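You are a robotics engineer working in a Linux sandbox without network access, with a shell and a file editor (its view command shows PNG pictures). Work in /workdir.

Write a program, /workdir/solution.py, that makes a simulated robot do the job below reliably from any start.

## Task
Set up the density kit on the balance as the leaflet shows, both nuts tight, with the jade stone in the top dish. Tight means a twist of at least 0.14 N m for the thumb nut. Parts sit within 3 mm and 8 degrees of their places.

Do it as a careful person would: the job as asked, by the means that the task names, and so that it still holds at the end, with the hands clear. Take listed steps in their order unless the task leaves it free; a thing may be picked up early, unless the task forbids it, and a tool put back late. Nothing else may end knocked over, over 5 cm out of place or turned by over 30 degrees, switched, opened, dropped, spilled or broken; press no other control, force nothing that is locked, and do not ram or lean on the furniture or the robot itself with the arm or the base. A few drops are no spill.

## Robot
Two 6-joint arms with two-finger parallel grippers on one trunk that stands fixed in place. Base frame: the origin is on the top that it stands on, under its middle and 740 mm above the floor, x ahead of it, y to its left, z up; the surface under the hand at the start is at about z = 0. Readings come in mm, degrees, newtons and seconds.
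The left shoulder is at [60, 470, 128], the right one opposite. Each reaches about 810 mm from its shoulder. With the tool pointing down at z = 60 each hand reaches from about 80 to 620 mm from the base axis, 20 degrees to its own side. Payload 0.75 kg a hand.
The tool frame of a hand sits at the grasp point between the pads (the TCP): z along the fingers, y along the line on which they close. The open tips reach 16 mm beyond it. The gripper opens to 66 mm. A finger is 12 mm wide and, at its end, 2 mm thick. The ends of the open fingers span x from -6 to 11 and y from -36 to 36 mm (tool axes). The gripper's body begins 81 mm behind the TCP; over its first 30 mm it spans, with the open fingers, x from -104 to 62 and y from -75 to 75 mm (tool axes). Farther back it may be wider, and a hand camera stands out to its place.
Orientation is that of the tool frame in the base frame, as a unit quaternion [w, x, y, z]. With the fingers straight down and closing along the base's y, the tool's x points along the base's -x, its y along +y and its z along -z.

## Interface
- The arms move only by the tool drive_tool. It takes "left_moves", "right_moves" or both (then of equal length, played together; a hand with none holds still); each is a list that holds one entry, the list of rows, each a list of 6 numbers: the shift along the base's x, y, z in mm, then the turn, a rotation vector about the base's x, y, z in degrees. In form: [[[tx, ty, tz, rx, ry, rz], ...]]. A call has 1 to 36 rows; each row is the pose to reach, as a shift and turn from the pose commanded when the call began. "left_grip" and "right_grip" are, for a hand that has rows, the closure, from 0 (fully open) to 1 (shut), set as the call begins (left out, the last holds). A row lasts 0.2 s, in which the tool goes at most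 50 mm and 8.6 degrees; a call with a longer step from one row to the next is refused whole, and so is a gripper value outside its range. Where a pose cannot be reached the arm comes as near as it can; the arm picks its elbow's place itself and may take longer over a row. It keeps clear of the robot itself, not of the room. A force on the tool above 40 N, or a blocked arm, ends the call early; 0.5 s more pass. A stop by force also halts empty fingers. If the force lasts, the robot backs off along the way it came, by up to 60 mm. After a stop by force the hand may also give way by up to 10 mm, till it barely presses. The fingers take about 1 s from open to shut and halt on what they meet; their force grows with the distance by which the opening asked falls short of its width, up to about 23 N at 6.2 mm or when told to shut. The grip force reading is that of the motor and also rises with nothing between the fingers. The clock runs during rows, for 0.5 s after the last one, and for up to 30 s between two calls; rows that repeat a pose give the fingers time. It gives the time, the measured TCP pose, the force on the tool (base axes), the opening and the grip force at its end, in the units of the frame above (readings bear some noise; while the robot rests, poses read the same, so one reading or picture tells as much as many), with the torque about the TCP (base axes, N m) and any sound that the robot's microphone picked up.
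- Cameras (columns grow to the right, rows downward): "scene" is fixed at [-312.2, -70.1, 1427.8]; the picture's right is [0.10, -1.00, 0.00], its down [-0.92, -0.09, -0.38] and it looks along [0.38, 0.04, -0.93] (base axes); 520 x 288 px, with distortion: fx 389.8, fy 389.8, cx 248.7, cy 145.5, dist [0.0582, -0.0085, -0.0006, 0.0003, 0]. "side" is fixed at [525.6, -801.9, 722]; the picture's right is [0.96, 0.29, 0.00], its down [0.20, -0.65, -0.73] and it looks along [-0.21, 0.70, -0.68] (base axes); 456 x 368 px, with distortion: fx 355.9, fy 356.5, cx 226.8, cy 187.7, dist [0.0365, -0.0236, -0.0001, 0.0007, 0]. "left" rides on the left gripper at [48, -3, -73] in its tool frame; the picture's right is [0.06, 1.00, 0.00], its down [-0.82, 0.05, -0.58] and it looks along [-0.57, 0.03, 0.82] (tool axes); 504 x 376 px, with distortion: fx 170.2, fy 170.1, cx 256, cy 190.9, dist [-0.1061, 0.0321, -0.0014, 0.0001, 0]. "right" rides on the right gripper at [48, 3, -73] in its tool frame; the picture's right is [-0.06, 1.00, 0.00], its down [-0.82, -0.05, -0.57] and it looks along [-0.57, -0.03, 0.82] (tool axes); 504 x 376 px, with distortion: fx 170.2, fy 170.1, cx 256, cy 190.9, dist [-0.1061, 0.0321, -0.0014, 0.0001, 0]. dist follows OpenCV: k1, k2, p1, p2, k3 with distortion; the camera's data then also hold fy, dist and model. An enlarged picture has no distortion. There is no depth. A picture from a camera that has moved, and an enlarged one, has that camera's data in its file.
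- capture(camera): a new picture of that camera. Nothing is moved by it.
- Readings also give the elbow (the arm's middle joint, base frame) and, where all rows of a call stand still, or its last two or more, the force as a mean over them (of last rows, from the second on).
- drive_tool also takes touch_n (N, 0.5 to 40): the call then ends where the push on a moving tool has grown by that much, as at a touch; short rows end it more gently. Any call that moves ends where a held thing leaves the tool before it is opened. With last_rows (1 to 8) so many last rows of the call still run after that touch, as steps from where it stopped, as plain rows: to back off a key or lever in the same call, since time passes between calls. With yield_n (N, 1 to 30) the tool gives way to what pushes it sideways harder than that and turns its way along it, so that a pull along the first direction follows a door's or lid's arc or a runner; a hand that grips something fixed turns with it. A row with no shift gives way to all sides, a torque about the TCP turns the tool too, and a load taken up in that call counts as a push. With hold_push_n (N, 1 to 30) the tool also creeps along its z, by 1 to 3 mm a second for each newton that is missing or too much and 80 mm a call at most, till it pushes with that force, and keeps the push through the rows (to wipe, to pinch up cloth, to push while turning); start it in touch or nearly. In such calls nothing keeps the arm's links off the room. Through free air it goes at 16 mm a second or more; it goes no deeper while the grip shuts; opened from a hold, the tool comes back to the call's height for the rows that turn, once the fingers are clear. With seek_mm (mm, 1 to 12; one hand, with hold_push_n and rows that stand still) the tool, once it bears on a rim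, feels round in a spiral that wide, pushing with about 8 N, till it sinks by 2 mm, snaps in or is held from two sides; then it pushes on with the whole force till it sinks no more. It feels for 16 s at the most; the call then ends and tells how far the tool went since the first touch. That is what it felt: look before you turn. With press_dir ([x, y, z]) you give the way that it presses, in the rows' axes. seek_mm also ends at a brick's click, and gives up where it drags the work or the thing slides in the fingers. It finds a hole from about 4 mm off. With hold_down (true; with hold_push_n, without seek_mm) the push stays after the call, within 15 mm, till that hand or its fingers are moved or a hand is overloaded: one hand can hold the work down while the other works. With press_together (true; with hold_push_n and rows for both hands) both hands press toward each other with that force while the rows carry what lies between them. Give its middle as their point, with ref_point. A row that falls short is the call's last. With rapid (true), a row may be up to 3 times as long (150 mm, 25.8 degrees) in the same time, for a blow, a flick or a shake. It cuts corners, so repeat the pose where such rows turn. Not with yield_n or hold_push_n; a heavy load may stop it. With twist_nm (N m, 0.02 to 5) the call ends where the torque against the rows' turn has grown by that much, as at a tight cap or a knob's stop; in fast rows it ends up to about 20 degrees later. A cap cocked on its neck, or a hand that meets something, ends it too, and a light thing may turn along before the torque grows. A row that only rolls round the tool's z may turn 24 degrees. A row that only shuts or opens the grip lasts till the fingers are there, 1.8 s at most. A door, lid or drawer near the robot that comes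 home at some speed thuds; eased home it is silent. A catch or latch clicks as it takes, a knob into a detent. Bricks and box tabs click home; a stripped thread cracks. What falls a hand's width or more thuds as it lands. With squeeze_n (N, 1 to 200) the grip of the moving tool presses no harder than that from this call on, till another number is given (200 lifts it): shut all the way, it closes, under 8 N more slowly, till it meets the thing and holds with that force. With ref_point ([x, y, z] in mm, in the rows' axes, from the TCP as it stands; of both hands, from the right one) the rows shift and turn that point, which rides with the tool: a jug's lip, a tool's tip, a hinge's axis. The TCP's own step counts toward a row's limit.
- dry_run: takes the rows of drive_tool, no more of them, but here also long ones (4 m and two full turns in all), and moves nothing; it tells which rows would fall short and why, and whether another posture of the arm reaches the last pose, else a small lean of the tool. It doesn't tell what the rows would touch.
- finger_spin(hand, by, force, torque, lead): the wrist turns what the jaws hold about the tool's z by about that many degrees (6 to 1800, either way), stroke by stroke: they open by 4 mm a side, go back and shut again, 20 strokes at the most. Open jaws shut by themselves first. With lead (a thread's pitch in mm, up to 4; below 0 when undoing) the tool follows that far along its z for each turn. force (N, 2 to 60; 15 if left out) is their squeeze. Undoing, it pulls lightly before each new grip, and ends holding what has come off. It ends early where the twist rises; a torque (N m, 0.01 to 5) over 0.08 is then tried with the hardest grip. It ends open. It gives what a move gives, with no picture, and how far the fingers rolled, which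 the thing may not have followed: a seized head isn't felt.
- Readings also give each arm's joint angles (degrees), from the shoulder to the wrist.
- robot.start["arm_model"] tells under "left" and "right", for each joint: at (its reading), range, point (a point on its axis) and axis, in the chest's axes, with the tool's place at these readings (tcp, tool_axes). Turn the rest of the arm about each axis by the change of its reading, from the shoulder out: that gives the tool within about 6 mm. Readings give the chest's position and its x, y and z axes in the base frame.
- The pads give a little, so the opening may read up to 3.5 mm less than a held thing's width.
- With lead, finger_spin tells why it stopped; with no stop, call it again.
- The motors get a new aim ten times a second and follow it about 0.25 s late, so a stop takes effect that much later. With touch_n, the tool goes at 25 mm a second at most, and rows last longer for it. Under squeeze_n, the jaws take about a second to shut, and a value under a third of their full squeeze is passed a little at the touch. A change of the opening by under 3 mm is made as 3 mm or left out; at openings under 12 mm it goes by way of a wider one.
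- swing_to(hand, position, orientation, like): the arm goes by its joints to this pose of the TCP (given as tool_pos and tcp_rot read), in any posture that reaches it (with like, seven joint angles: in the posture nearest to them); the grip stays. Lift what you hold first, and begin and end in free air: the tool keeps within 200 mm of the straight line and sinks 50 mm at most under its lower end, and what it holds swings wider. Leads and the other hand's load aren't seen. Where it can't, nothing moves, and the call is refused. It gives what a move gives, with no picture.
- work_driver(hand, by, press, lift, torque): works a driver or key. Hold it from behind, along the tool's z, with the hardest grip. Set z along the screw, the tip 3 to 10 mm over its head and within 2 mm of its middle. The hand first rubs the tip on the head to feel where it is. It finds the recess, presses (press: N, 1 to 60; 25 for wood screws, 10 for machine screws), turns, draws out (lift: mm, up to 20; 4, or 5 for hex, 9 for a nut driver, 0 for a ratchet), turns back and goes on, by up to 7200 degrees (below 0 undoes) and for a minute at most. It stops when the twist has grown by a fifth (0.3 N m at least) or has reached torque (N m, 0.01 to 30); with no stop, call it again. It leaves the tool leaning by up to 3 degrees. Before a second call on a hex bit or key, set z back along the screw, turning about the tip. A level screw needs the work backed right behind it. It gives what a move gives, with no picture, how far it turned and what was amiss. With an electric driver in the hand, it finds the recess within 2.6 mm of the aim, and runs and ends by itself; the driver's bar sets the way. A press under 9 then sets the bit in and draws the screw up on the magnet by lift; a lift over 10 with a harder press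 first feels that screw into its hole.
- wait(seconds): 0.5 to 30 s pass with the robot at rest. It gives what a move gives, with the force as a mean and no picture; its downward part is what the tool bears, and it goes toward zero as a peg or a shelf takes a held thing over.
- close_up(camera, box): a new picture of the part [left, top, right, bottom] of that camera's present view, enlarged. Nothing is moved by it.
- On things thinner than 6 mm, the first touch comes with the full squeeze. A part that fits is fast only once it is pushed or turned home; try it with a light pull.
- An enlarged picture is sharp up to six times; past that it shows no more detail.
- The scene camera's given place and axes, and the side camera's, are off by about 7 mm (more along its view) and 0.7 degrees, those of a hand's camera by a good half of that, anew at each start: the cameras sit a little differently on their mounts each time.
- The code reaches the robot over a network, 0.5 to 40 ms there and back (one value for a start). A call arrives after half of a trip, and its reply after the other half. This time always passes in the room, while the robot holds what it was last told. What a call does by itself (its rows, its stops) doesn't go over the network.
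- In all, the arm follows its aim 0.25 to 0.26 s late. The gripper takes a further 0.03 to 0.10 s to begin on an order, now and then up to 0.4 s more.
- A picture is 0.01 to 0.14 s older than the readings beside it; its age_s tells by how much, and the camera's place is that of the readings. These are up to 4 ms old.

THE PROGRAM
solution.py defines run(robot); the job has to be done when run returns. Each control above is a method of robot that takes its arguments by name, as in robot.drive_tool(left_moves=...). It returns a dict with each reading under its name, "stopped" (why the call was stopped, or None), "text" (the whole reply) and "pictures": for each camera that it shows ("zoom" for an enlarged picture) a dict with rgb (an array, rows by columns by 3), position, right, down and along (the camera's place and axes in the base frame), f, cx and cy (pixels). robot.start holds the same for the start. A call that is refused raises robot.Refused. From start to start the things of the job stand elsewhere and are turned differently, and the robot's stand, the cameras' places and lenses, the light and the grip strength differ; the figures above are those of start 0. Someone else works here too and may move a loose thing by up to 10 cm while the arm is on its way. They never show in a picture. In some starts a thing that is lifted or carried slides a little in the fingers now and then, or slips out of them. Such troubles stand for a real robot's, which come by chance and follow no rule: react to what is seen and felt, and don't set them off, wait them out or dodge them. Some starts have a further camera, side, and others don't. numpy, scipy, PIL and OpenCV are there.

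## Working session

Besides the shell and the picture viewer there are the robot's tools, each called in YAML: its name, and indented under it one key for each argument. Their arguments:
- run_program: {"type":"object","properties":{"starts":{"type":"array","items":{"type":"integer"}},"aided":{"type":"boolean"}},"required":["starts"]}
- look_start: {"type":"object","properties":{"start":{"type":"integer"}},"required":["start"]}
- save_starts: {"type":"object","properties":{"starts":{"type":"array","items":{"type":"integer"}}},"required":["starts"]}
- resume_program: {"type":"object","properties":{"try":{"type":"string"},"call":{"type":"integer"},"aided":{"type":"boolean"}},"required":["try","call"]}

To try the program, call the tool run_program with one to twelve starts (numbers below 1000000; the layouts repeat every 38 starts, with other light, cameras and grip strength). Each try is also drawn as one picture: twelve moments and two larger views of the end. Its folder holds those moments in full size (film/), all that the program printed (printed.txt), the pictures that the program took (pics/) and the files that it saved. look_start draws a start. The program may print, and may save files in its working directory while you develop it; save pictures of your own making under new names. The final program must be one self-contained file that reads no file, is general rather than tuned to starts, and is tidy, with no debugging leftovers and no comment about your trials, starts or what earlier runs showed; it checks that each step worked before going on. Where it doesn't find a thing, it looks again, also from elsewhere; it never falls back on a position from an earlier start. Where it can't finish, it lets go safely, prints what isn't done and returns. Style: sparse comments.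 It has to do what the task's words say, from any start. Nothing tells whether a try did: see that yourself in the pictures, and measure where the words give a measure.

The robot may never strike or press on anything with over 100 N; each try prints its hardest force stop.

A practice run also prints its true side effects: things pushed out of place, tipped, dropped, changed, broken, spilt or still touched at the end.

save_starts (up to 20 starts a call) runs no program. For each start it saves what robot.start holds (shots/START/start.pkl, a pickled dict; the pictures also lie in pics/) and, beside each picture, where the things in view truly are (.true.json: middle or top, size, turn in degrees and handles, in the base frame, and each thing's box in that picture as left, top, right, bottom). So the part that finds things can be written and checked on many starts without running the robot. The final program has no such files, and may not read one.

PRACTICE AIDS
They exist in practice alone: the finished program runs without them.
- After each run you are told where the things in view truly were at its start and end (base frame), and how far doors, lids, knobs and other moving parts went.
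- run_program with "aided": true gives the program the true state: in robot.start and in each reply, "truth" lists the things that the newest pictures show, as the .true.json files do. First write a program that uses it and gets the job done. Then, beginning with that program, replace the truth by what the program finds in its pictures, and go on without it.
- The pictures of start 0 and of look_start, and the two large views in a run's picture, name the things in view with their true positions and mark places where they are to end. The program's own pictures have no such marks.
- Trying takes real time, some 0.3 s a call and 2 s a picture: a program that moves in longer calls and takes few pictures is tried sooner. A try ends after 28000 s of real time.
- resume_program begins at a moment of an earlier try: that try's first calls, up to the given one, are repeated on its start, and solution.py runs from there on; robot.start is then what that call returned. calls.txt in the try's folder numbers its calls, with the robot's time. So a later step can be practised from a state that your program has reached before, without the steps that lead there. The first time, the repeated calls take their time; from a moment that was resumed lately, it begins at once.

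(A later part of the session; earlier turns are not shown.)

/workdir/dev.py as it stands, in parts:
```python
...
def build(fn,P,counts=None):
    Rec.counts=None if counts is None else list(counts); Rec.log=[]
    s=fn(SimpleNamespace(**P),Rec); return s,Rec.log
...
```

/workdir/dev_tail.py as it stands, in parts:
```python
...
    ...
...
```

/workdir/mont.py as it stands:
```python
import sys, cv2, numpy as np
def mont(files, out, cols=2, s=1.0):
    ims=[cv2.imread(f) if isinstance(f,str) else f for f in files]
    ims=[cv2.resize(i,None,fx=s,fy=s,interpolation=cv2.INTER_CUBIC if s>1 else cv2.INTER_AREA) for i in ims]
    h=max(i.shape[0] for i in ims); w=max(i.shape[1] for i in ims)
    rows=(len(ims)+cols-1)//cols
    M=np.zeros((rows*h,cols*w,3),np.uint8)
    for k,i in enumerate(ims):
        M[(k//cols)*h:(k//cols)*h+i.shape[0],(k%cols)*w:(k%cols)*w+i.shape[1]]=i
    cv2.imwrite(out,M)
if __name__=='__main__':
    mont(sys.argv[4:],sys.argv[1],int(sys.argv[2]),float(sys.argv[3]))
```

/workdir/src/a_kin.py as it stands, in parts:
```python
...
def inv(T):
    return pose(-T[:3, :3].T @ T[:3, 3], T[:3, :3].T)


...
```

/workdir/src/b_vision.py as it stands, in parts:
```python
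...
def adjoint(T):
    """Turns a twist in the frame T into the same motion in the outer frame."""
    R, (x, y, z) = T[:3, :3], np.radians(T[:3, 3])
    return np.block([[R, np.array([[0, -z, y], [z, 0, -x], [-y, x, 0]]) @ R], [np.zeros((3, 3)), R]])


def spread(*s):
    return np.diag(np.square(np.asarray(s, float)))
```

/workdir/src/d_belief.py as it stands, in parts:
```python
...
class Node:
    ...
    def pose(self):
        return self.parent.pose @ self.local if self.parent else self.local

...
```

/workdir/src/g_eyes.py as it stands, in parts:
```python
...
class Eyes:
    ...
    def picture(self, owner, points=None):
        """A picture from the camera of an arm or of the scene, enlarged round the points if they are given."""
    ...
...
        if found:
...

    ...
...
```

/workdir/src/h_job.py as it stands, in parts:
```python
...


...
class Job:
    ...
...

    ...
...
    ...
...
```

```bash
            corner = np.clip((u.max(0) + u.min(0) - share * size) / 2, 0, (1 - share) * size)
            box = np.r_[corner, corner + share * size].tolist() if share < 0.8 else None
        reply = self.robot.close_up(camera=owner.side, box=box) if box else self.robot.capture(camera=owner.side)
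        if owner in self.arms:
            owner.take(reply)
        return Picture(reply['pictures']['zoom' if box else owner.side])

    def screens(self, owner, skip=None):
        """What may stand in the camera's way."""
        out = [(t.shape, t.pose) for t in self.things if t.found and t is not skip]
        for arm in self.arms:
            out += arm.gripper()[arm is owner:]
        return out

    def measure(self, node, shape, pic, owner, screens, wider=None):
        cov = 2 * self.belief.doubt(node, owner.camera) + spread(0.3, 0.3, 0.3, 0.2, 0.2, 0.2)
        cov = cov if wider is None else cov + wider
        found = fit([(pic, owner.camera.pose, screens)], [(shape, np.eye(4))], node.pose, cov)
        if found:
            found.pull = (found.H + np.linalg.inv(cov)) @ untwist(inv(node.pose) @ found.T)
        return found

    def accept(self, node, found, owner):
        """Take in a fit, trusting it no further than the shapes are right."""
        to_eye = inv(node.pose) @ owner.camera.pose[:, 3]
        model = spread(0.05, 0.05, 0.05, 0.06, 0.06, 0.06)
        model[:3, :3] += 0.003 ** 2 * np.outer(to_eye[:3], to_eye[:3])
        cap = np.linalg.inv(np.eye(6) + found.H @ model)
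        self.belief.learn(self.belief.between(node, owner.camera), cap @ found.H, cap @ found.pull)

    def match(self, thing, pic, owner, wider=None):
        """Fit the thing in the picture: True, False, or None where too little of it shows."""
        found = self.measure(thing, thing.shape, pic, owner, self.screens(owner, thing), wider)
        if found is None or found.count < 14:
            return None
        if found.score < 0.42 or found.odd > 25:
            return False
        if wider is not None:
            thing.loosen(wider)
        self.accept(thing, found, owner)
        return True

    def calibrate(self, arm):
        """Find the camera's place on the hand from the fingers in its picture."""
        found = self.measure(arm.hand, fingertips_shape(arm.width), self.picture(arm), arm, [])
        if found and found.score > 0.5:
            self.accept(arm.hand, found, arm)
            return True
        return False
E
cat > src/h_job.py <<'E'


# ---------------------------------------------------------------- the job
def corners(T, xs, ys, zs):
    return apply(T, [(x, y, z) for x in xs for y in ys for z in zs])


def bounds(thing, margin=0.0):
    low, high = thing.shape.skin()[1:]
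    return corners(thing.pose, *zip(low - margin, high + margin))


def step(name, base, seat, gates, slack, lever=0, lift=45):
    """Gates are the heights over the seat at which the part may meet a rim; slack is the room it has there."""
    return SimpleNamespace(name=name, base=base, seat=seat, gates=gates, slack=slack, lever=lever, lift=lift)


STEPS = [
    step('collar', 'balance', shift(z=41.5), (22.5, 11.5), 0.9),
    step('frame', 'balance', shift(z=53), (11,), 0.6, 12),
    step('weight', 'frame', shift(79.7, 0, 12), (11,), 0.8),
    step('weight', 'frame', shift(-79.7, 0, 12), (11,), 0.8),
    step('bridge', 'balance', shift(z=36.5), (5,), 0.45, 58),
    step('beaker', 'bridge', shift(z=39), (6,), 0.8),
    step('post', 'bridge', shift(0, -43.1, 41), (14,), 0.35, 6),
    step('thermometer', 'post', shift(0, 25, 10), (68,), 0.7, lift=80),
    step('bar', 'frame', shift(z=129), (22,), 0.55, 50),
    step('nut', 'frame', shift(50, 0, 139), (12,), 0.5),
    step('nut', 'frame', shift(-50, 0, 139), (12,), 0.5),
    step('hanger', 'bar', shift(z=-92), (102, 8), 0.8, lift=112),
    step('dish', 'hanger', shift(z=112.2), (6.8,), 0.6),
    step('jade', 'dish', shift(z=12), (5,), 1.0),
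]
FLAT = spread(0, 0, 0.3, 0.15, 0.15, 0)


class Job:
    def __init__(self, robot):
        self.robot, self.belief = robot, Belief()
        self.arms = [Arm(robot, self.belief, side) for side in ('left', 'right')]
        names = ['balance', 'holder', 'leaflet'] + [s.name for s in STEPS]
        self.things = [Thing(self.belief, name) for name in names]
        self.eyes = Eyes(robot, self.belief, self.arms, self.things)
        self.plan = Planner(self.arms, self.things)
        self.chance = np.random.default_rng(0)
        self.placed = []

    def the(self, name):
        return next(t for t in self.things if t.name == name)

    # ------------------------------------------------------------ moving about
    def go(self, arm, T, **options):
        stopped = arm.follow(self.plan.way(arm, T), **options)
        if stopped:
            raise Trouble('the %s arm was stopped: %s' % (arm.side, stopped))

    def slide(self, arm, T, pace=0.4, **options):
        stopped = arm.follow(arm.line(T), pace, **options)
        if stopped:
            raise Trouble('the %s arm was stopped: %s' % (arm.side, stopped))

    def park(self, arm):
        T = shift(320, 440 * arm.sign, 290) @ ry(175)
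        if norm(diff(T, arm.hand.pose)[:3]) > 30:
            self.go(arm, T, rest=0)

    def use(self, arm):
        self.park(self.plan.other(arm))

    def learn_arm(self, arm):
        """Learn the camera's place on the hand, then the joints' offsets from views of the balance."""
        for width in (66, 26):
            arm.grip(width)
            self.eyes.calibrate(arm)
        arm.grip(66)
        self.use(arm)
        balance, taken, good = self.the('balance'), [], 0
        for distance in (260, 220, 190, 190, 220):
            T = self.plan.view(arm, apply(balance.pose, (0, -15, 42)), distance, taken)
            if T is not None and good < 3:
                taken.append(T)
                self.go(arm, T)
                good += bool(self.eyes.match(balance, self.eyes.picture(arm, bounds(balance, 15)), arm))
        if not good:
            raise Trouble('the %s hand does not see the balance' % arm.side)

    # ------------------------------------------------------------ looking
    def see(self, arm, thing, wider=None):
        margin = 4 + 2.5 * np.sqrt(np.diag(self.belief.doubt(thing, arm.camera))[:3].max())
        pic = self.eyes.picture(arm, bounds(thing, margin))
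        if thing.parent in self.things:
            self.eyes.match(thing.parent, pic, arm)
        return self.eyes.match(thing, pic, arm, wider)

    def see_held(self, arm, pic=None):
        thing = arm.held
        A = adjoint(inv(thing.local) @ shift(4, 0, 10))
        thing.loosen(A @ spread(0.1, 0.02, 0.1, 0.05, 0.25, 0.05) @ A.T)
        pic = pic or self.eyes.picture(arm, bounds(thing, 4))
        seen = self.eyes.match(thing, pic, arm)
        if seen is False:
            seen = self.eyes.match(thing, pic, arm, A @ spread(2, 0.2, 2, 1, 6, 1) @ A.T)
        return seen

    def see_seat(self, arm, base, seat, whole=False):
        """One picture of the held thing with its seat and what is round it."""
        low, high = arm.held.shape.skin()[1:]
        points = np.r_[corners(arm.held.pose, *zip(low - 3, np.r_[high[:2] + 3, min(high[2], 25)])),
                       corners(base.pose @ seat, *zip(low - 6, np.r_[high[:2] + 6, 5]))]
        pic = self.eyes.picture(arm, np.r_[points, bounds(self.the('balance')), bounds(base)] if whole else points)
        seen = [self.eyes.match(t, pic, arm) for t in [self.the('balance')] + self.placed]
        return self.see_held(arm, pic), any(seen)

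    # ------------------------------------------------------------ taking and setting down
    def settle(self, arm, goal, point, sigma, tries=6, shear=None):
        """Correct until the point, carried by the tool, is within sigma of where the tool's pose goal has it."""
        weights = np.diag(1 / np.asarray(sigma, float)) @ (np.eye(6) if shear is None else shear)
        for attempt in range(tries + 1):
            now, at = arm.hand.pose, apply(arm.hand.pose, point)
            miss = weights @ np.r_[apply(goal, point) - at, diff(goal, now)[3:]]
            if max(norm(miss[:2]), *np.abs(miss[2:])) < 1:
                return True
            if attempt == tries or not arm.correct(goal, at, weights):
                break
        return False

    def close_on(self, arm, thing, G, width):
        arm.grip(0)
        if not width - 5 < arm.width < width + 3:
            raise Trouble('the grip on the %s reads %.1f mm' % (thing.name, arm.width))
        thing.hang_on(arm.hand)
        arm.held = thing
        A = adjoint(G @ shift(4, 0, 10))
        thing.loosen(A @ spread(0.5, 2, 0.4, 1.5, 1.0, 2 * bool(thing.kind.period)) @ A.T)
        off = untwist(inv(G @ shift(4, 0, 10)) @ inv(thing.local) @ shift(4, 0, 10))
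        H = np.linalg.inv(spread(99, 0.25, 99, 0.6, 99, 0.6 if thing.name in ('bar', 'bridge', 'post') else 99))
        self.belief.learn(np.linalg.inv(A) @ self.belief.between(thing, arm.hand), H, H @ off)

    def pick(self, arm, thing, G, width, lift):
        self.use(arm)
        arm.grip(opening(width))
        self.go(arm, raised(thing.pose @ G, 45))
        if not self.see(arm, thing):
            raise Trouble('the %s is not where it was' % thing.name)
        for height in (22, 5):
            self.slide(arm, raised(thing.pose @ G, height))
            if height > 5:
                self.see(arm, thing)
                self.settle(arm, raised(thing.pose @ G, height), (4, 0, 12), (2, 2, 4, 2, 2, 2))
        self.see(arm, thing)
        self.slide(arm, raised(thing.pose @ G, 0.5), 0.2)
        self.settle(arm, thing.pose @ G, (4, 0, 12), (1.2, 1.2, 0.9, 1.5, 1.5, 1.5))
        home = thing.pose
        self.close_on(arm, thing, G, width)
        for height in np.linspace(0, lift, int(lift / 50) + 2)[1:]:
            self.slide(arm, raised(home, height) @ inv(thing.local))
            self.see_held(arm)

    def let_go(self, arm, base, seat, sigma):
        thing = arm.held
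        arm.relax()
        thing.hang_on(base)
        width, arm.held = arm.width, None
        arm.grip(min(66, width + 14))
        if seat is not None:
            thing.put(base, seat, spread(*sigma))
        self.slide(arm, raised(arm.hand.pose, 30))

    def height(self, thing, base, seat):
        return (inv(seat) @ thing.on(base))[2, 3]

    def lower(self, arm, base, seat, height):
        """Straight down to the height over the seat, or as far as it goes."""
        thing = arm.held
        goal = raised(base.pose @ seat if base else seat, height) @ inv(thing.local)
        self.slide(arm, goal, 0.2, free=False, rest=1)
        return self.height(thing, base, seat)

    def put_down(self, arm, X):
        thing = arm.held
        self.go(arm, raised(X, 40) @ inv(thing.local))
        self.see_held(arm)
        self.slide(arm, raised(X, 5) @ inv(thing.local))
        self.settle(arm, raised(X, 4) @ inv(thing.local), (4, 0, 12), (4, 4, 2, 1.2, 1.2, 4))
        self.lower(arm, None, X, -2.5)
        self.let_go(arm, None, None, None)
        A = adjoint(inv(thing.pose) @ pose(thing.pose[:3, 3]))
        thing.loosen(A @ spread(1.5, 1.5, 2, 2, 2, 2) @ A.T)
        d = diff(thing.pose, X)
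        self.belief.pin(thing, None, moved(X, d * (1, 1, 0, 0, 0, 1)), (5, 5, 5, 5, 5, 5))

    def insert(self, arm, base, seat, s):
        thing = arm.held
        point = thing.local[:3, 3]
        self.go(arm, raised(base.pose @ seat, s.gates[0] + 22) @ inv(thing.local))
        self.see_seat(arm, base, seat, whole=True)
        self.see_seat(arm, base, seat)
        for gate in s.gates:
            for attempt in range(25):
                self.slide(arm, raised(base.pose @ seat, gate + 3.5) @ inv(thing.local), 0.3, free=not attempt)
                self.see_seat(arm, base, seat)
                aside = self.chance.normal(0, min(0.08 * attempt, 0.8), 2)
                arc = adjoint(pose(arm.hand.pose[:3, 3] - thing.pose[:3, 3])) @ jacobian(arm.base, arm.q)[:, 1]
                shear = np.eye(6)
                shear[:2, 2] = -arc[:2] / arc[2]
                goal = shift(*(aside + 2.5 * arc[:2] / arc[2]), gate + 2.5) @ base.pose @ seat @ inv(thing.local)
                spin = np.degrees(s.slack / s.lever) if s.lever else 5
                self.settle(arm, goal, thing.local[:3, 3], (s.slack, s.slack, 1.8, 1.2, 1.2, spin), 8, shear)
                q = arm.q
                q[1] += (gate - 4.5 - self.height(thing, base, seat)) / arc[2]
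                arm.follow([q], 0.15, free=False, rest=1)
                if self.height(thing, base, seat) < gate - 2:
                    break
                self.see_seat(arm, base, seat)
            else:
                raise Trouble('the %s does not go in' % thing.name)
        for _ in range(8):
            now = self.height(thing, base, seat)
            if self.lower(arm, base, seat, max(now - 25, 2) if now > 5 else -4) > now - 1:
                break
        self.see_seat(arm, base, seat)

    def seats(self, s):
        base = next(t for t in self.things if t.name == s.base)
        seat = s.seat
        if s.name == 'post' and apply(base.on(self.the('balance')), seat[:3, 3])[1] > 0:
            seat = rz(180) @ seat
        return base, seat

    def hand_over(self, giver, X, G, width):
        taker, thing = self.plan.other(giver), giver.held
        taker.grip(28)
        self.go(giver, X @ inv(thing.local))
        self.see_held(giver)
        for back in (60, 28, 0):
            T = thing.pose @ G @ shift(z=-back)
            (self.go if back == 60 else self.slide)(taker, T)
            if not self.see(taker, thing) and back == 28:
                raise Trouble('the %s hand does not see the %s' % (taker.side, thing.name))
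        self.settle(taker, thing.pose @ G, (4, 0, 8), (1, 1, 1, 1.2, 1.2, 1.2))
        self.close_on(taker, thing, G, width)
        giver.held = None
        giver.grip(28)
        self.slide(giver, giver.hand.pose @ shift(z=-50))
        self.park(giver)
        self.see_held(taker)

    def fetch(self, thing, base, seat, s):
        """Get the thing into a hand that can set it on its seat; gives that arm and the seat as turned for it."""
        grips, lying = thing.kind.grips, thing.pose[2, 2] < 0.7
        seats = [seat @ S for S in thing.turns()]
        ends = self.plan.holds(thing, [base.pose @ X for X in seats], grips, s.gates[0] + 22, 12)
        onward = {key: cost + grips[key[1]][2] for key, (cost, _) in ends.items()}
        takes, meetings = lying_post_grips() if lying else grips, {}
        for _ in range(3):
            turns = thing.turns()
            starts = self.plan.holds(thing, [thing.pose @ S for S in turns], takes, s.lift, 18)
            if lying and not meetings:
                for giver in self.arms:
                    last = sorted((c, i) for (arm, i), c in onward.items() if arm is not giver)[:2]
                    for j in {j for j, (G, _, _) in enumerate(takes) if (thing.pose @ G)[2, 2] < -0.8}:
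                        for cost, i in last:
                            more, X = self.plan.meeting(giver, takes[j][0], grips[i][0], thing)
                            if cost + more / 2 < meetings.get((giver, j), (50,))[0]:
                                meetings[giver, j] = cost + more / 2 + takes[j][2], i, X
                onward = {key: m[0] for key, m in meetings.items()}
            cost, key = min(((starts[k][0] + onward[k], k) for k in starts if k in onward), default=(NEVER, None),
                            key=lambda c: c[0])
            spot = None
            if cost > min(onward.values(), default=0) + 4 and thing.parent is None:
                first = {k: c + takes[k[1]][2] / 2 for k, (c, _) in starts.items()}
                rest = shift(*-thing.pose[:2, 3]) @ thing.pose
                other, via, X = self.plan.stopover(thing, rest, takes, first, onward)
                if other + 2 < cost:
                    key, spot = via, X
            if key is None:
                break
            (arm, i), (G, width, _) = key, takes[key[1]]
            thing.relabel(turns[starts[key][1]])
            self.pick(arm, thing, G, width, s.lift)
            if spot is not None:
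                self.put_down(arm, spot)
                continue
            if lying:
                _, i, X = meetings[key]
                self.hand_over(arm, X, *grips[i][:2])
                arm = self.plan.other(arm)
            return arm, seats[ends[arm, i][1]]
        raise Trouble('no grip brings the %s to its place' % thing.name)

    def mount(self, s):
        base, seat = self.seats(s)
        goal = (base.pose @ seat)[:3, 3]
        side = min(self.arms, key=lambda arm: norm(goal - arm.base))
        thing = min((t for t in self.things if t.name == s.name and not t.done),
                    key=lambda t: norm(t.pose[:3, 3] - side.base))
        arm, seat = self.fetch(thing, base, seat, s)
        self.insert(arm, base, seat, s)
        self.let_go(arm, base, seat, (s.slack / 2, s.slack / 2, 0.5, 0.5, 0.5, 1))
        self.see(arm, thing)
        thing.done = True
        self.placed.append(thing)
E
cat > dev_tail.py <<'E'


# ================================================================ DEV ONLY
import pickle, time, traceback, os, sys
np.set_printoptions(precision=2, suppress=True, linewidth=200)
class Recorder:
    def __init__(s, robot, n0=0):
        s.robot, s.start, s.n, s.log, s.clock = robot, robot.start, n0, [], 0
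        s.Refused = getattr(robot, 'Refused', Exception)
    def __getattr__(s, name):
        def call(**k):
            r = getattr(s.robot, name)(**k); s.n += 1; s.clock = r.get('clock', s.clock)
            s.log.append((s.n, name, k, {a: b for a, b in r.items() if a not in ('pictures',)}))
            if r.get('stopped'): say('STOPPED', r['stopped'])
            if 'sound' in r.get('text', '') or 'heard' in r.get('text', ''): say('SOUND', [l for l in r['text'].split('\n') if 'sound' in l or 'heard' in l])
            return r
        return call
REC = None; OUT = None; T0 = time.time()
def say(*a):
    if OUT: print('%4d %5.0f' % (REC.n, time.time() - T0), *a, file=OUT, flush=True)
def save_state(job, path, extra=None):
    nodes = job.belief.nodes; ix = lambda n: None if n is None else nodes.index(n)
    st = dict(P=job.belief.P, n=REC.n, extra=extra, placed=[ix(t) for t in job.placed], nodes=[], arms=[], wide={})
    for n in nodes:
        st['nodes'].append({k: (ix(v) if k == 'parent' else v) for k, v in vars(n).items() if k in ('parent', 'local', 'found', 'done', 'q', 'offset', 'play') })
    for a in job.arms: st['arms'].append(dict(aim=a.aim, width=a.width, x=a.lag.x, P=a.lag.P, held=ix(a.held)))
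    pickle.dump(st, open(path, 'wb'))
def load_state(job, path):
    st = pickle.load(open(path, 'rb')); nodes = job.belief.nodes; job.belief.P = st['P']
    for n, d in zip(nodes, st['nodes']):
        for k, v in d.items(): setattr(n, k, (None if v is None else nodes[v]) if k == 'parent' else v)
    for a, d in zip(job.arms, st['arms']):
        a.aim, a.width, a.lag.x, a.lag.P, a.held = d['aim'], d['width'], d['x'], d['P'], None if d['held'] is None else nodes[d['held']]
        a.hand.nudge(np.zeros(len(st['P'])))
    job.placed = [nodes[i] for i in st['placed']]
    return st
def truth_pose(t):
    c = np.array(t['centre'], float); n = t['name']
    if n == 'density balance': return shift(c[0], c[1]) @ rz(t['yaw']) @ shift(y=20)
    if n == 'leaflet': return shift(c[0], c[1]) @ rz(t['yaw']) @ shift(y=-96)
    if n == 'thermometer post': return None
    return shift(c[0], c[1], t['foot_top_z'][0]) @ rz(t['yaw'])
NAMES = {'density balance': 'balance', 'dust collar': 'collar', 'weighing frame': 'frame', 'counterweight': 'weight', 'beaker bridge': 'bridge', 'small beaker': 'beaker', 'thermometer post': 'post', 'thermometer': 'thermometer', 'cross bar': 'bar', 'basket hanger': 'hanger', 'weighing dish': 'dish', 'jade stone': 'jade', 'thumb nut': 'nut', 'parts holder': 'holder', 'leaflet': 'leaflet'}
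def post_poses(t):
    c = np.array(t['centre'], float); up = t['foot_top_z'][1] > 20
    rests = [rx(90)] if up else [rx(90) @ rz(90), rx(90) @ rz(-90)]
    return [pose([c[0], c[1], 17.3 if up else 4.9]) @ rz(t['yaw'] + a) @ R @ shift(0, -13.3, -39) for R in rests for a in (0, 90, 180, 270)]
def set_truth(job, truth, post=0):
    for t in truth:
        name = NAMES[t['name']]; th = next((x for x in job.things if x.name == name and not x.found), None)
        if th is None: continue
        T = post_poses(t)[post] if name == 'post' else truth_pose(t)
        A = adjoint(inv(T) @ pose(T[:3, 3]))
        th.put(None, T, A @ (spread(2, 2, 0, 0, 0, 2 if th.kind.period else .1) + FLAT * (30 if name == 'post' else 1)) @ A.T); th.found = True
    for name, p in (('hanger', (52, -6, 26)), ('thermometer', (-5, -6, 60))):
        job.the(name).put(job.the('holder'), pose(p), spread(1, 1, .4, 1, 1, .1))
    if not job.the('leaflet').found:
        job.the('leaflet').put(None, shift(525, -40) @ rz(-90), np.eye(6)); job.the('leaflet').found = True
SHOW = {'n': None}
def flush_show():
    if SHOW['n'] is not None: cv2.imwrite('v/%04d.jpg' % SHOW['n'], SHOW['im'], [1, 88]); SHOW['n'] = None
def hook(job):
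    os.makedirs('v', exist_ok=True); os.makedirs('m', exist_ok=True)
    measure = job.eyes.measure
    def m(node, shape, pic, owner, screens, wider=None):
        T_before, doubt = node.pose, job.belief.doubt(node, owner.camera)
        f = measure(node, shape, pic, owner, screens, wider); name = getattr(node, 'name', 'fingers')
        if SHOW['n'] != REC.n:
            flush_show(); SHOW.update(n=REC.n, im=cv2.resize(cv2.cvtColor(pic.rgb, cv2.COLOR_RGB2BGR), None, fx=1.5, fy=1.5), k=0, recs=[])
            cv2.putText(SHOW['im'], '%d %s' % (REC.n, owner.side), (4, 16), 0, .55, (0, 0, 255), 1, cv2.LINE_AA)
        if f and f.count >= 14:
            C = inv(owner.camera.pose); o = outline(pic, shape, C @ f.T, [(s, C @ S) for s, S in screens], 6)
            col = [(0, 0, 255), (0, 255, 0), (255, 255, 0), (255, 0, 255), (0, 255, 255)][SHOW['k'] % 5]; SHOW['k'] += 1
            for u in o.u: cv2.circle(SHOW['im'], tuple(int(round(a)) for a in ((u + .5) * 1.5 - .5) * 8), 6, col, -1, cv2.LINE_AA, 3)
            cv2.putText(SHOW['im'], '%s %.2f n%d odd%.0f' % (name, f.score, f.count, f.odd), (4, 16 + 16 * SHOW['k']), 0, .45, col, 1, cv2.LINE_AA)
            say('    fit %s%s %.2f n%d odd %.1f' % (name, '' if wider is None else '(wide)', f.score, f.count, f.odd), untwist(inv(T_before) @ f.T))
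            SHOW['recs'].append(dict(name=name, T=C @ f.T, T0=C @ T_before, doubt=doubt, score=f.score, count=f.count, odd=f.odd, held=getattr(owner, 'held', None) is node))
            st = dict(recs=SHOW['recs'], side=owner.side, cam=dict(f=pic.f[0], fy=pic.f[1], cx=pic.c[0], cy=pic.c[1], dist=pic.dist), C=owner.camera.pose,
                      things=[(t.name, C @ t.pose) for t in job.things if t.found], hands=[(a.side, C @ a.hand.pose, a.width) for a in job.arms])
            pickle.dump(st, open('m/%04d.pkl' % REC.n, 'wb'))
        return f
    job.eyes.measure = m
    def wrap_(name, before=None, after=None):
        fn = getattr(job, name, None)
        if fn is None: return
        def w(*a, **k):
            if before: say(name, before(*a, **k))
            r = fn(*a, **k)
            if after: say(name + '>', after(r, *a, **k))
            return r
        setattr(job, name, w)
    def rel(arm, base, seat):
        d = untwist(inv(seat) @ arm.held.on(base)); sd = np.sqrt(np.diag(job.belief.doubt(arm.held, base)))
        return '%s sd %s F %s' % (d, sd[:3], arm.reply[arm.side + '_force'])
    tilt = lambda T: 'tilt %.0f' % angle(T[:3, 2], -UP)
    wrap_('pick', lambda arm, thing, G, width, lift: '%s %s %s q %s' % (arm.side, thing.name, tilt(thing.pose @ G), ik(arm.base, thing.pose @ G).round(0)))
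    wrap_('close_on', lambda arm, thing, G, width: untwist(inv(G) @ inv(thing.pose) @ arm.hand.pose), lambda r, arm, thing, G, width: 'width %.1f' % arm.width)
    wrap_('insert', lambda arm, base, seat, s: '%s %s q %s' % (arm.side, s.name, ik(arm.base, base.pose @ seat @ inv(arm.held.local)).round(0)))
    wrap_('see_seat', None, lambda r, arm, base, seat, *a, **k: '%s %s' % (r, rel(arm, base, seat)))
    wrap_('lower', None, lambda r, arm, base, seat, h: 'to %.1f %s' % (h, rel(arm, base, seat)))
    wrap_('put_down', lambda arm, X: X[:3, 3]); wrap_('hand_over', lambda arm, X, *a: X[:3, 3])
    def after_settle(r, arm, goal, point, *a, **k):
        return '%s %s' % (r, np.r_[apply(arm.hand.pose, point) - apply(goal, point), diff(arm.hand.pose, goal)[3:]])
    wrap_('settle', None, after_settle)
    wrap_('learn_arm', None, lambda r, arm: 'offsets %s sd %s' % (arm.hand.offset, np.sqrt(np.diag(job.belief.P)[arm.hand.slot])))
    job.wrap_, job.rel = wrap_, rel
def begin(robot):
    """Sets up the recorder and the job, from a checkpoint where RESUME names one."""
    global REC, OUT
    OUT = open('log.txt', 'w'); REC = Recorder(robot)
    if RESUME:
        REC.start = pickle.load(open(os.path.dirname(RESUME) + '/start.pkl', 'rb'))
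    pickle.dump(REC.start, open('start.pkl', 'wb'))
    job = Job(REC); st = None
    if RESUME:
        st = load_state(job, RESUME); REC.n = st['n']
    hook(job)
    return job, st
def finish():
    flush_show(); pickle.dump(REC.log, open('calls.pkl', 'wb')); say('END clock', REC.clock, 'cpu %.0f' % time.process_time())
def checkpoint(job, tag, extra=None):
    save_state(job, 'ck_%s.pkl' % tag, extra); say('CHECKPOINT', tag, 'call', REC.n)
E
cat > build.py <<'E'
import sys,glob
def core(): return ''.join(open(f).read() for f in sorted(glob.glob('/workdir/src/*.py')))
if __name__=='__main__':
    if sys.argv[1]=='final': src=core()
    else:
        res=repr('/workdir/runs/'+sys.argv[2]) if len(sys.argv)>2 and sys.argv[2]!='-' else 'None'
        src='import faulthandler; faulthandler.dump_traceback_later(6000, exit=True)\n'+core()+open('dev_tail.py').read()+f'\nRESUME={res}\nARGS={sys.argv[3:]!r}\n'+open(sys.argv[1]).read()
    compile(src,'solution.py','exec'); open('/workdir/solution.py','w').write(src); print('built',len(src.split('\n')),'lines')
E
cat > off.py <<'E'
import os; os.environ.setdefault('OMP_NUM_THREADS','1'); os.environ.setdefault('OPENBLAS_NUM_THREADS','1')
import build as _b
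exec(compile(_b.core()+open('/workdir/dev_tail.py').read(),'core','exec'))
from mont import mont
from truth import truth
E
cat > t_plan.py <<'E'
exec(open('off.py').read())
class Mock:
    """Perfect kinematic robot, no pictures."""
    def __init__(s,i):
        s.start=pickle.load(open(f'shots/{i}/start.pkl','rb'))
def mock_job(i,post=0):
    job=Job(Mock(i)); set_truth(job,truth(i),post); job.rows=0
    for arm in job.arms:
        def follow(path,pace=1,arm=arm,**k): arm.hand.read(path[-1]); job.rows+=len(path)
        def grip(w,arm=arm,**k): arm.width=w
        arm.follow,arm.grip,arm.relax=follow,grip,lambda:None
    job.see=lambda *a,**k:True; job.see_held=job.see; job.see_seat=job.see; job.settle=job.see
    def close_on(arm,thing,G,width): arm.width=width; thing.hang_on(arm.hand); arm.held=thing
    job.close_on=close_on
    def insert(arm,base,seat,s):
        T=base.pose@seat@inv(arm.held.local)
        job.go(arm,raised(T,s.gates[0]+22)); job.slide(arm,T); q=arm.q
        job.txt+='>%s%.0f(%.1f)'%(arm.side[0],angle(T[:3,2],-UP)*np.sign(-T[2,0]+1e-3),strain(arm,q))
    job.insert=insert
    pd,ho=job.put_down,job.hand_over
    def put_down(arm,X): job.txt+='>PUT'; pd(arm,X)
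    def hand_over(arm,*a): job.txt+='>HO'+arm.side[0]; ho(arm,*a)
    job.put_down,job.hand_over=put_down,hand_over
    return job
if __name__=='__main__':
  for i in map(int,sys.argv[1:]):
    job=mock_job(i); job.txt=''; t0=time.time()
    for arm in job.arms: job.park(arm)
    for s in STEPS:
        job.txt+=' '+s.name[:4]; t=time.time()
        try: job.mount(s)
        except Trouble as e:
            job.txt+='!!!'+str(e)
            for a in job.arms: a.held=None; a.hand.read(ik(a.base,shift(320,440*a.sign,290)@ry(175)))
            th=next(t for t in job.things if t.name==s.name and not t.done); th.put(*job.seats(s),np.eye(6)); th.done=True
        if time.time()-t>6: job.txt+='[%.0fs]'%(time.time()-t)
    print(i,'%.0fs'%(time.time()-t0),job.txt,flush=True)
E
python3 t_plan.py 0 1
```

```text
0 26s  coll>r40(0.5) fram>l30(0.3) weig>l40(0.3) weig>r40(0.6) brid>r20(0.1)[10s] beak>r0(0.0) post>HOr>l40(0.8) ther>r20(0.0) bar>l30(0.1) nut>r10(0.1) nut>r0(0.0) hang>r30(0.0) dish>r10(0.0) jade>r30(0.0)
1 43s  coll>r10(0.0) fram>l10(0.1) weig>PUT>l40(0.5)[9s] weig>r40(0.6) brid>l10(0.1)[7s] beak>l0(0.1)[8s] post>HOr>l-10(0.4) ther>r20(0.0) bar>l10(0.0) nut>r10(0.1) nut>r-10(0.0) hang>r30(0.0) dish>r40(0.0) jade>l20(0.0)
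```

```bash
cd /workdir
cat > main_a.py <<'E'
def run(robot):
    job, st = begin(robot)
    try:
        if st is None:
            set_truth(job, robot.start['truth'])
            for arm in job.arms: job.park(arm)
            bal, post = job.the('balance'), job.the('post')
            job.eyes.match(bal, job.eyes.picture(job.eyes, bounds(bal, 30)), job.eyes)
            t = next(t for t in robot.start['truth'] if t['name'] == 'thermometer post')
            pic = job.eyes.picture(job.eyes, bounds(post, 40)); sc = []
            for T in post_poses(t):
                post.local = T; f = job.eyes.measure(post, post.shape, pic, job.eyes, []); sc.append(f.score if f else 0)
            T = post_poses(t)[int(np.argmax(sc))]; A = adjoint(inv(T) @ pose(T[:3, 3])); post.put(None, T, A @ spread(2, 2, 1, 2, 2, 2) @ A.T); say('post', np.array(sc))
            for arm in job.arms: job.learn_arm(arm)
            checkpoint(job, '0', 0)
        for k in range(st['extra'] if st else 0, int(ARGS[0])):
            say('=== STEP', k, STEPS[k].name)
            job.mount(STEPS[k]); checkpoint(job, str(k + 1), k + 1)
    except Exception:
        say(traceback.format_exc()); print(traceback.format_exc()[-300:])
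    finish()
E
python3 build.py main_a.py - 6; (python3 t_plan.py 2 3 4 5 6 7 8 9 10 11 12 13 14 15 16 17 18 19 > tmp/plan.txt 2>&1 &)
```

```text
built 1778 lines
```

run_program:
  starts: [9,14]
  aided: true

```text
start 9: the program ran to its end; ended at 197 s after 136 calls; force stops 0; side effects: none; picture: runs/009_start9/film.png
truly, at the start (base frame, mm): density balance middle [359.0, 54.0, 32.0], turned -88.0 degrees; dust collar middle [239.0, -104.0, 5.0], turned 82.0 degrees; weighing frame middle [425.0, 323.0, 76.0], turned -74.0 degrees; counterweight middle [257.0, -249.0, 6.0], turned -28.0 degrees; counterweight middle [297.0, -99.0, 6.0], turned 174.0 degrees; beaker bridge middle [298.0, 227.0, 28.0], turned -76.0 degrees; small beaker middle [107.0, 98.0, 35.0], turned 86.0 degrees; thermometer post middle [193.0, -38.0, 17.0], turned 112.0 degrees; thermometer middle [457.0, -173.0, 102.0], turned -98.0 degrees; cross bar middle [199.0, 369.0, 5.0], turned 57.0 degrees; basket hanger middle [449.0, -229.0, 86.0], turned -98.0 degrees; weighing dish middle [165.0, -305.0, 9.0], turned 73.0 degrees; jade stone middle [299.0, 331.0, 7.0], turned 45.0 degrees; thumb nut middle [173.0, 71.0, 7.0], turned 52.0 degrees; thumb nut middle [330.0, -282.0, 7.0], turned 65.0 degrees; parts holder middle [463.0, -179.0, 64.0], turned -98.0 degrees
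truly, at the end (base frame, mm): density balance middle [359.0, 54.0, 32.0], turned -88.0 degrees; dust collar middle [380.0, 54.0, 47.0], turned 88.0 degrees; weighing frame middle [379.0, 54.0, 129.0], turned -88.0 degrees; counterweight middle [257.0, -249.0, 6.0], turned -28.0 degrees; counterweight middle [297.0, -99.0, 6.0], turned 174.0 degrees; beaker bridge middle [298.0, 227.0, 28.0], turned -76.0 degrees; small beaker middle [107.0, 98.0, 35.0], turned 86.0 degrees; thermometer post middle [193.0, -38.0, 17.0], turned 112.0 degrees; thermometer middle [457.0, -173.0, 102.0], turned -98.0 degrees; cross bar middle [199.0, 369.0, 5.0], turned 57.0 degrees; basket hanger middle [449.0, -229.0, 86.0], turned -98.0 degrees; weighing dish middle [165.0, -305.0, 9.0], turned 73.0 degrees; jade stone middle [299.0, 331.0, 7.0], turned 45.0 degrees; thumb nut middle [173.0, 71.0, 7.0], turned 52.0 degrees; thumb nut middle [330.0, -282.0, 7.0], turned 65.0 degrees; parts holder middle [463.0, -179.0, 64.0], turned -98.0 degrees

    self.pick(arm, thing, G, width, s.lift)
    ~~~~~~~~~^^^^^^^^^^^^^^^^^^^^^^^^^^^^^^
  File "solution.py", line 1719, in w
    r = fn(*a, **k)
  File "solution.py", line 1473, in pick
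    raise Trouble('the %s is not where it was' % thing.name)
<run_path>.Trouble: the weight is not where it was

start 14: the program ran to its end; ended at 412 s after 288 calls; force stops 0; side effects: none; picture: runs/009_start14/film.png
truly, at the start (base frame, mm): density balance middle [281.0, -54.0, 32.0], turned -93.0 degrees; dust collar middle [245.0, -292.0, 5.0], turned -75.0 degrees; weighing frame middle [348.0, 192.0, 76.0], turned -106.0 degrees; counterweight middle [195.0, 106.0, 6.0], turned -128.0 degrees; counterweight middle [423.0, -43.0, 6.0], turned -57.0 degrees; beaker bridge middle [441.0, 116.0, 28.0], turned -179.0 degrees; small beaker middle [100.0, 217.0, 35.0], turned -168.0 degrees; thermometer post middle [446.0, -148.0, 5.0], turned 178.0 degrees; thermometer middle [413.0, -283.0, 102.0], turned -91.0 degrees; cross bar middle [360.0, 434.0, 5.0], turned -62.0 degrees; basket hanger middle [412.0, -340.0, 86.0], turned -91.0 degrees; weighing dish middle [247.0, -207.0, 9.0], turned -157.0 degrees; jade stone middle [171.0, 251.0, 7.0], turned -8.0 degrees; thumb nut middle [363.0, -411.0, 7.0], turned -145.0 degrees; thumb nut middle [336.0, -242.0, 7.0], turned -16.0 degrees; parts holder middle [419.0, -288.0, 64.0], turned -91.0 degrees
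truly, at the end (base frame, mm): density balance middle [281.0, -54.0, 32.0], turned -93.0 degrees; dust collar middle [302.0, -55.0, 47.0], turned -48.0 degrees; weighing frame middle [301.0, -55.0, 129.0], turned -93.0 degrees; counterweight middle [305.0, 24.0, 71.0], turned -63.0 degrees; counterweight middle [297.0, -134.0, 71.0], turned -108.0 degrees; beaker bridge middle [301.0, -56.0, 64.0], turned -93.0 degrees; small beaker middle [301.0, -55.0, 110.0], turned -123.0 degrees; cross bar middle [360.0, 434.0, 5.0], turned -62.0 degrees; basket hanger middle [412.0, -340.0, 86.0], turned -91.0 degrees; weighing dish middle [247.0, -207.0, 9.0], turned -157.0 degrees; jade stone middle [171.0, 251.0, 7.0], turned -8.0 degrees; thumb nut middle [363.0, -411.0, 7.0], turned -145.0 degrees; thumb nut middle [336.0, -242.0, 7.0], turned -16.0 degrees; parts holder middle [419.0, -288.0, 64.0], turned -91.0 degrees; leaflet middle [620.0, -63.0, 133.0], turned -91.0 degrees
```

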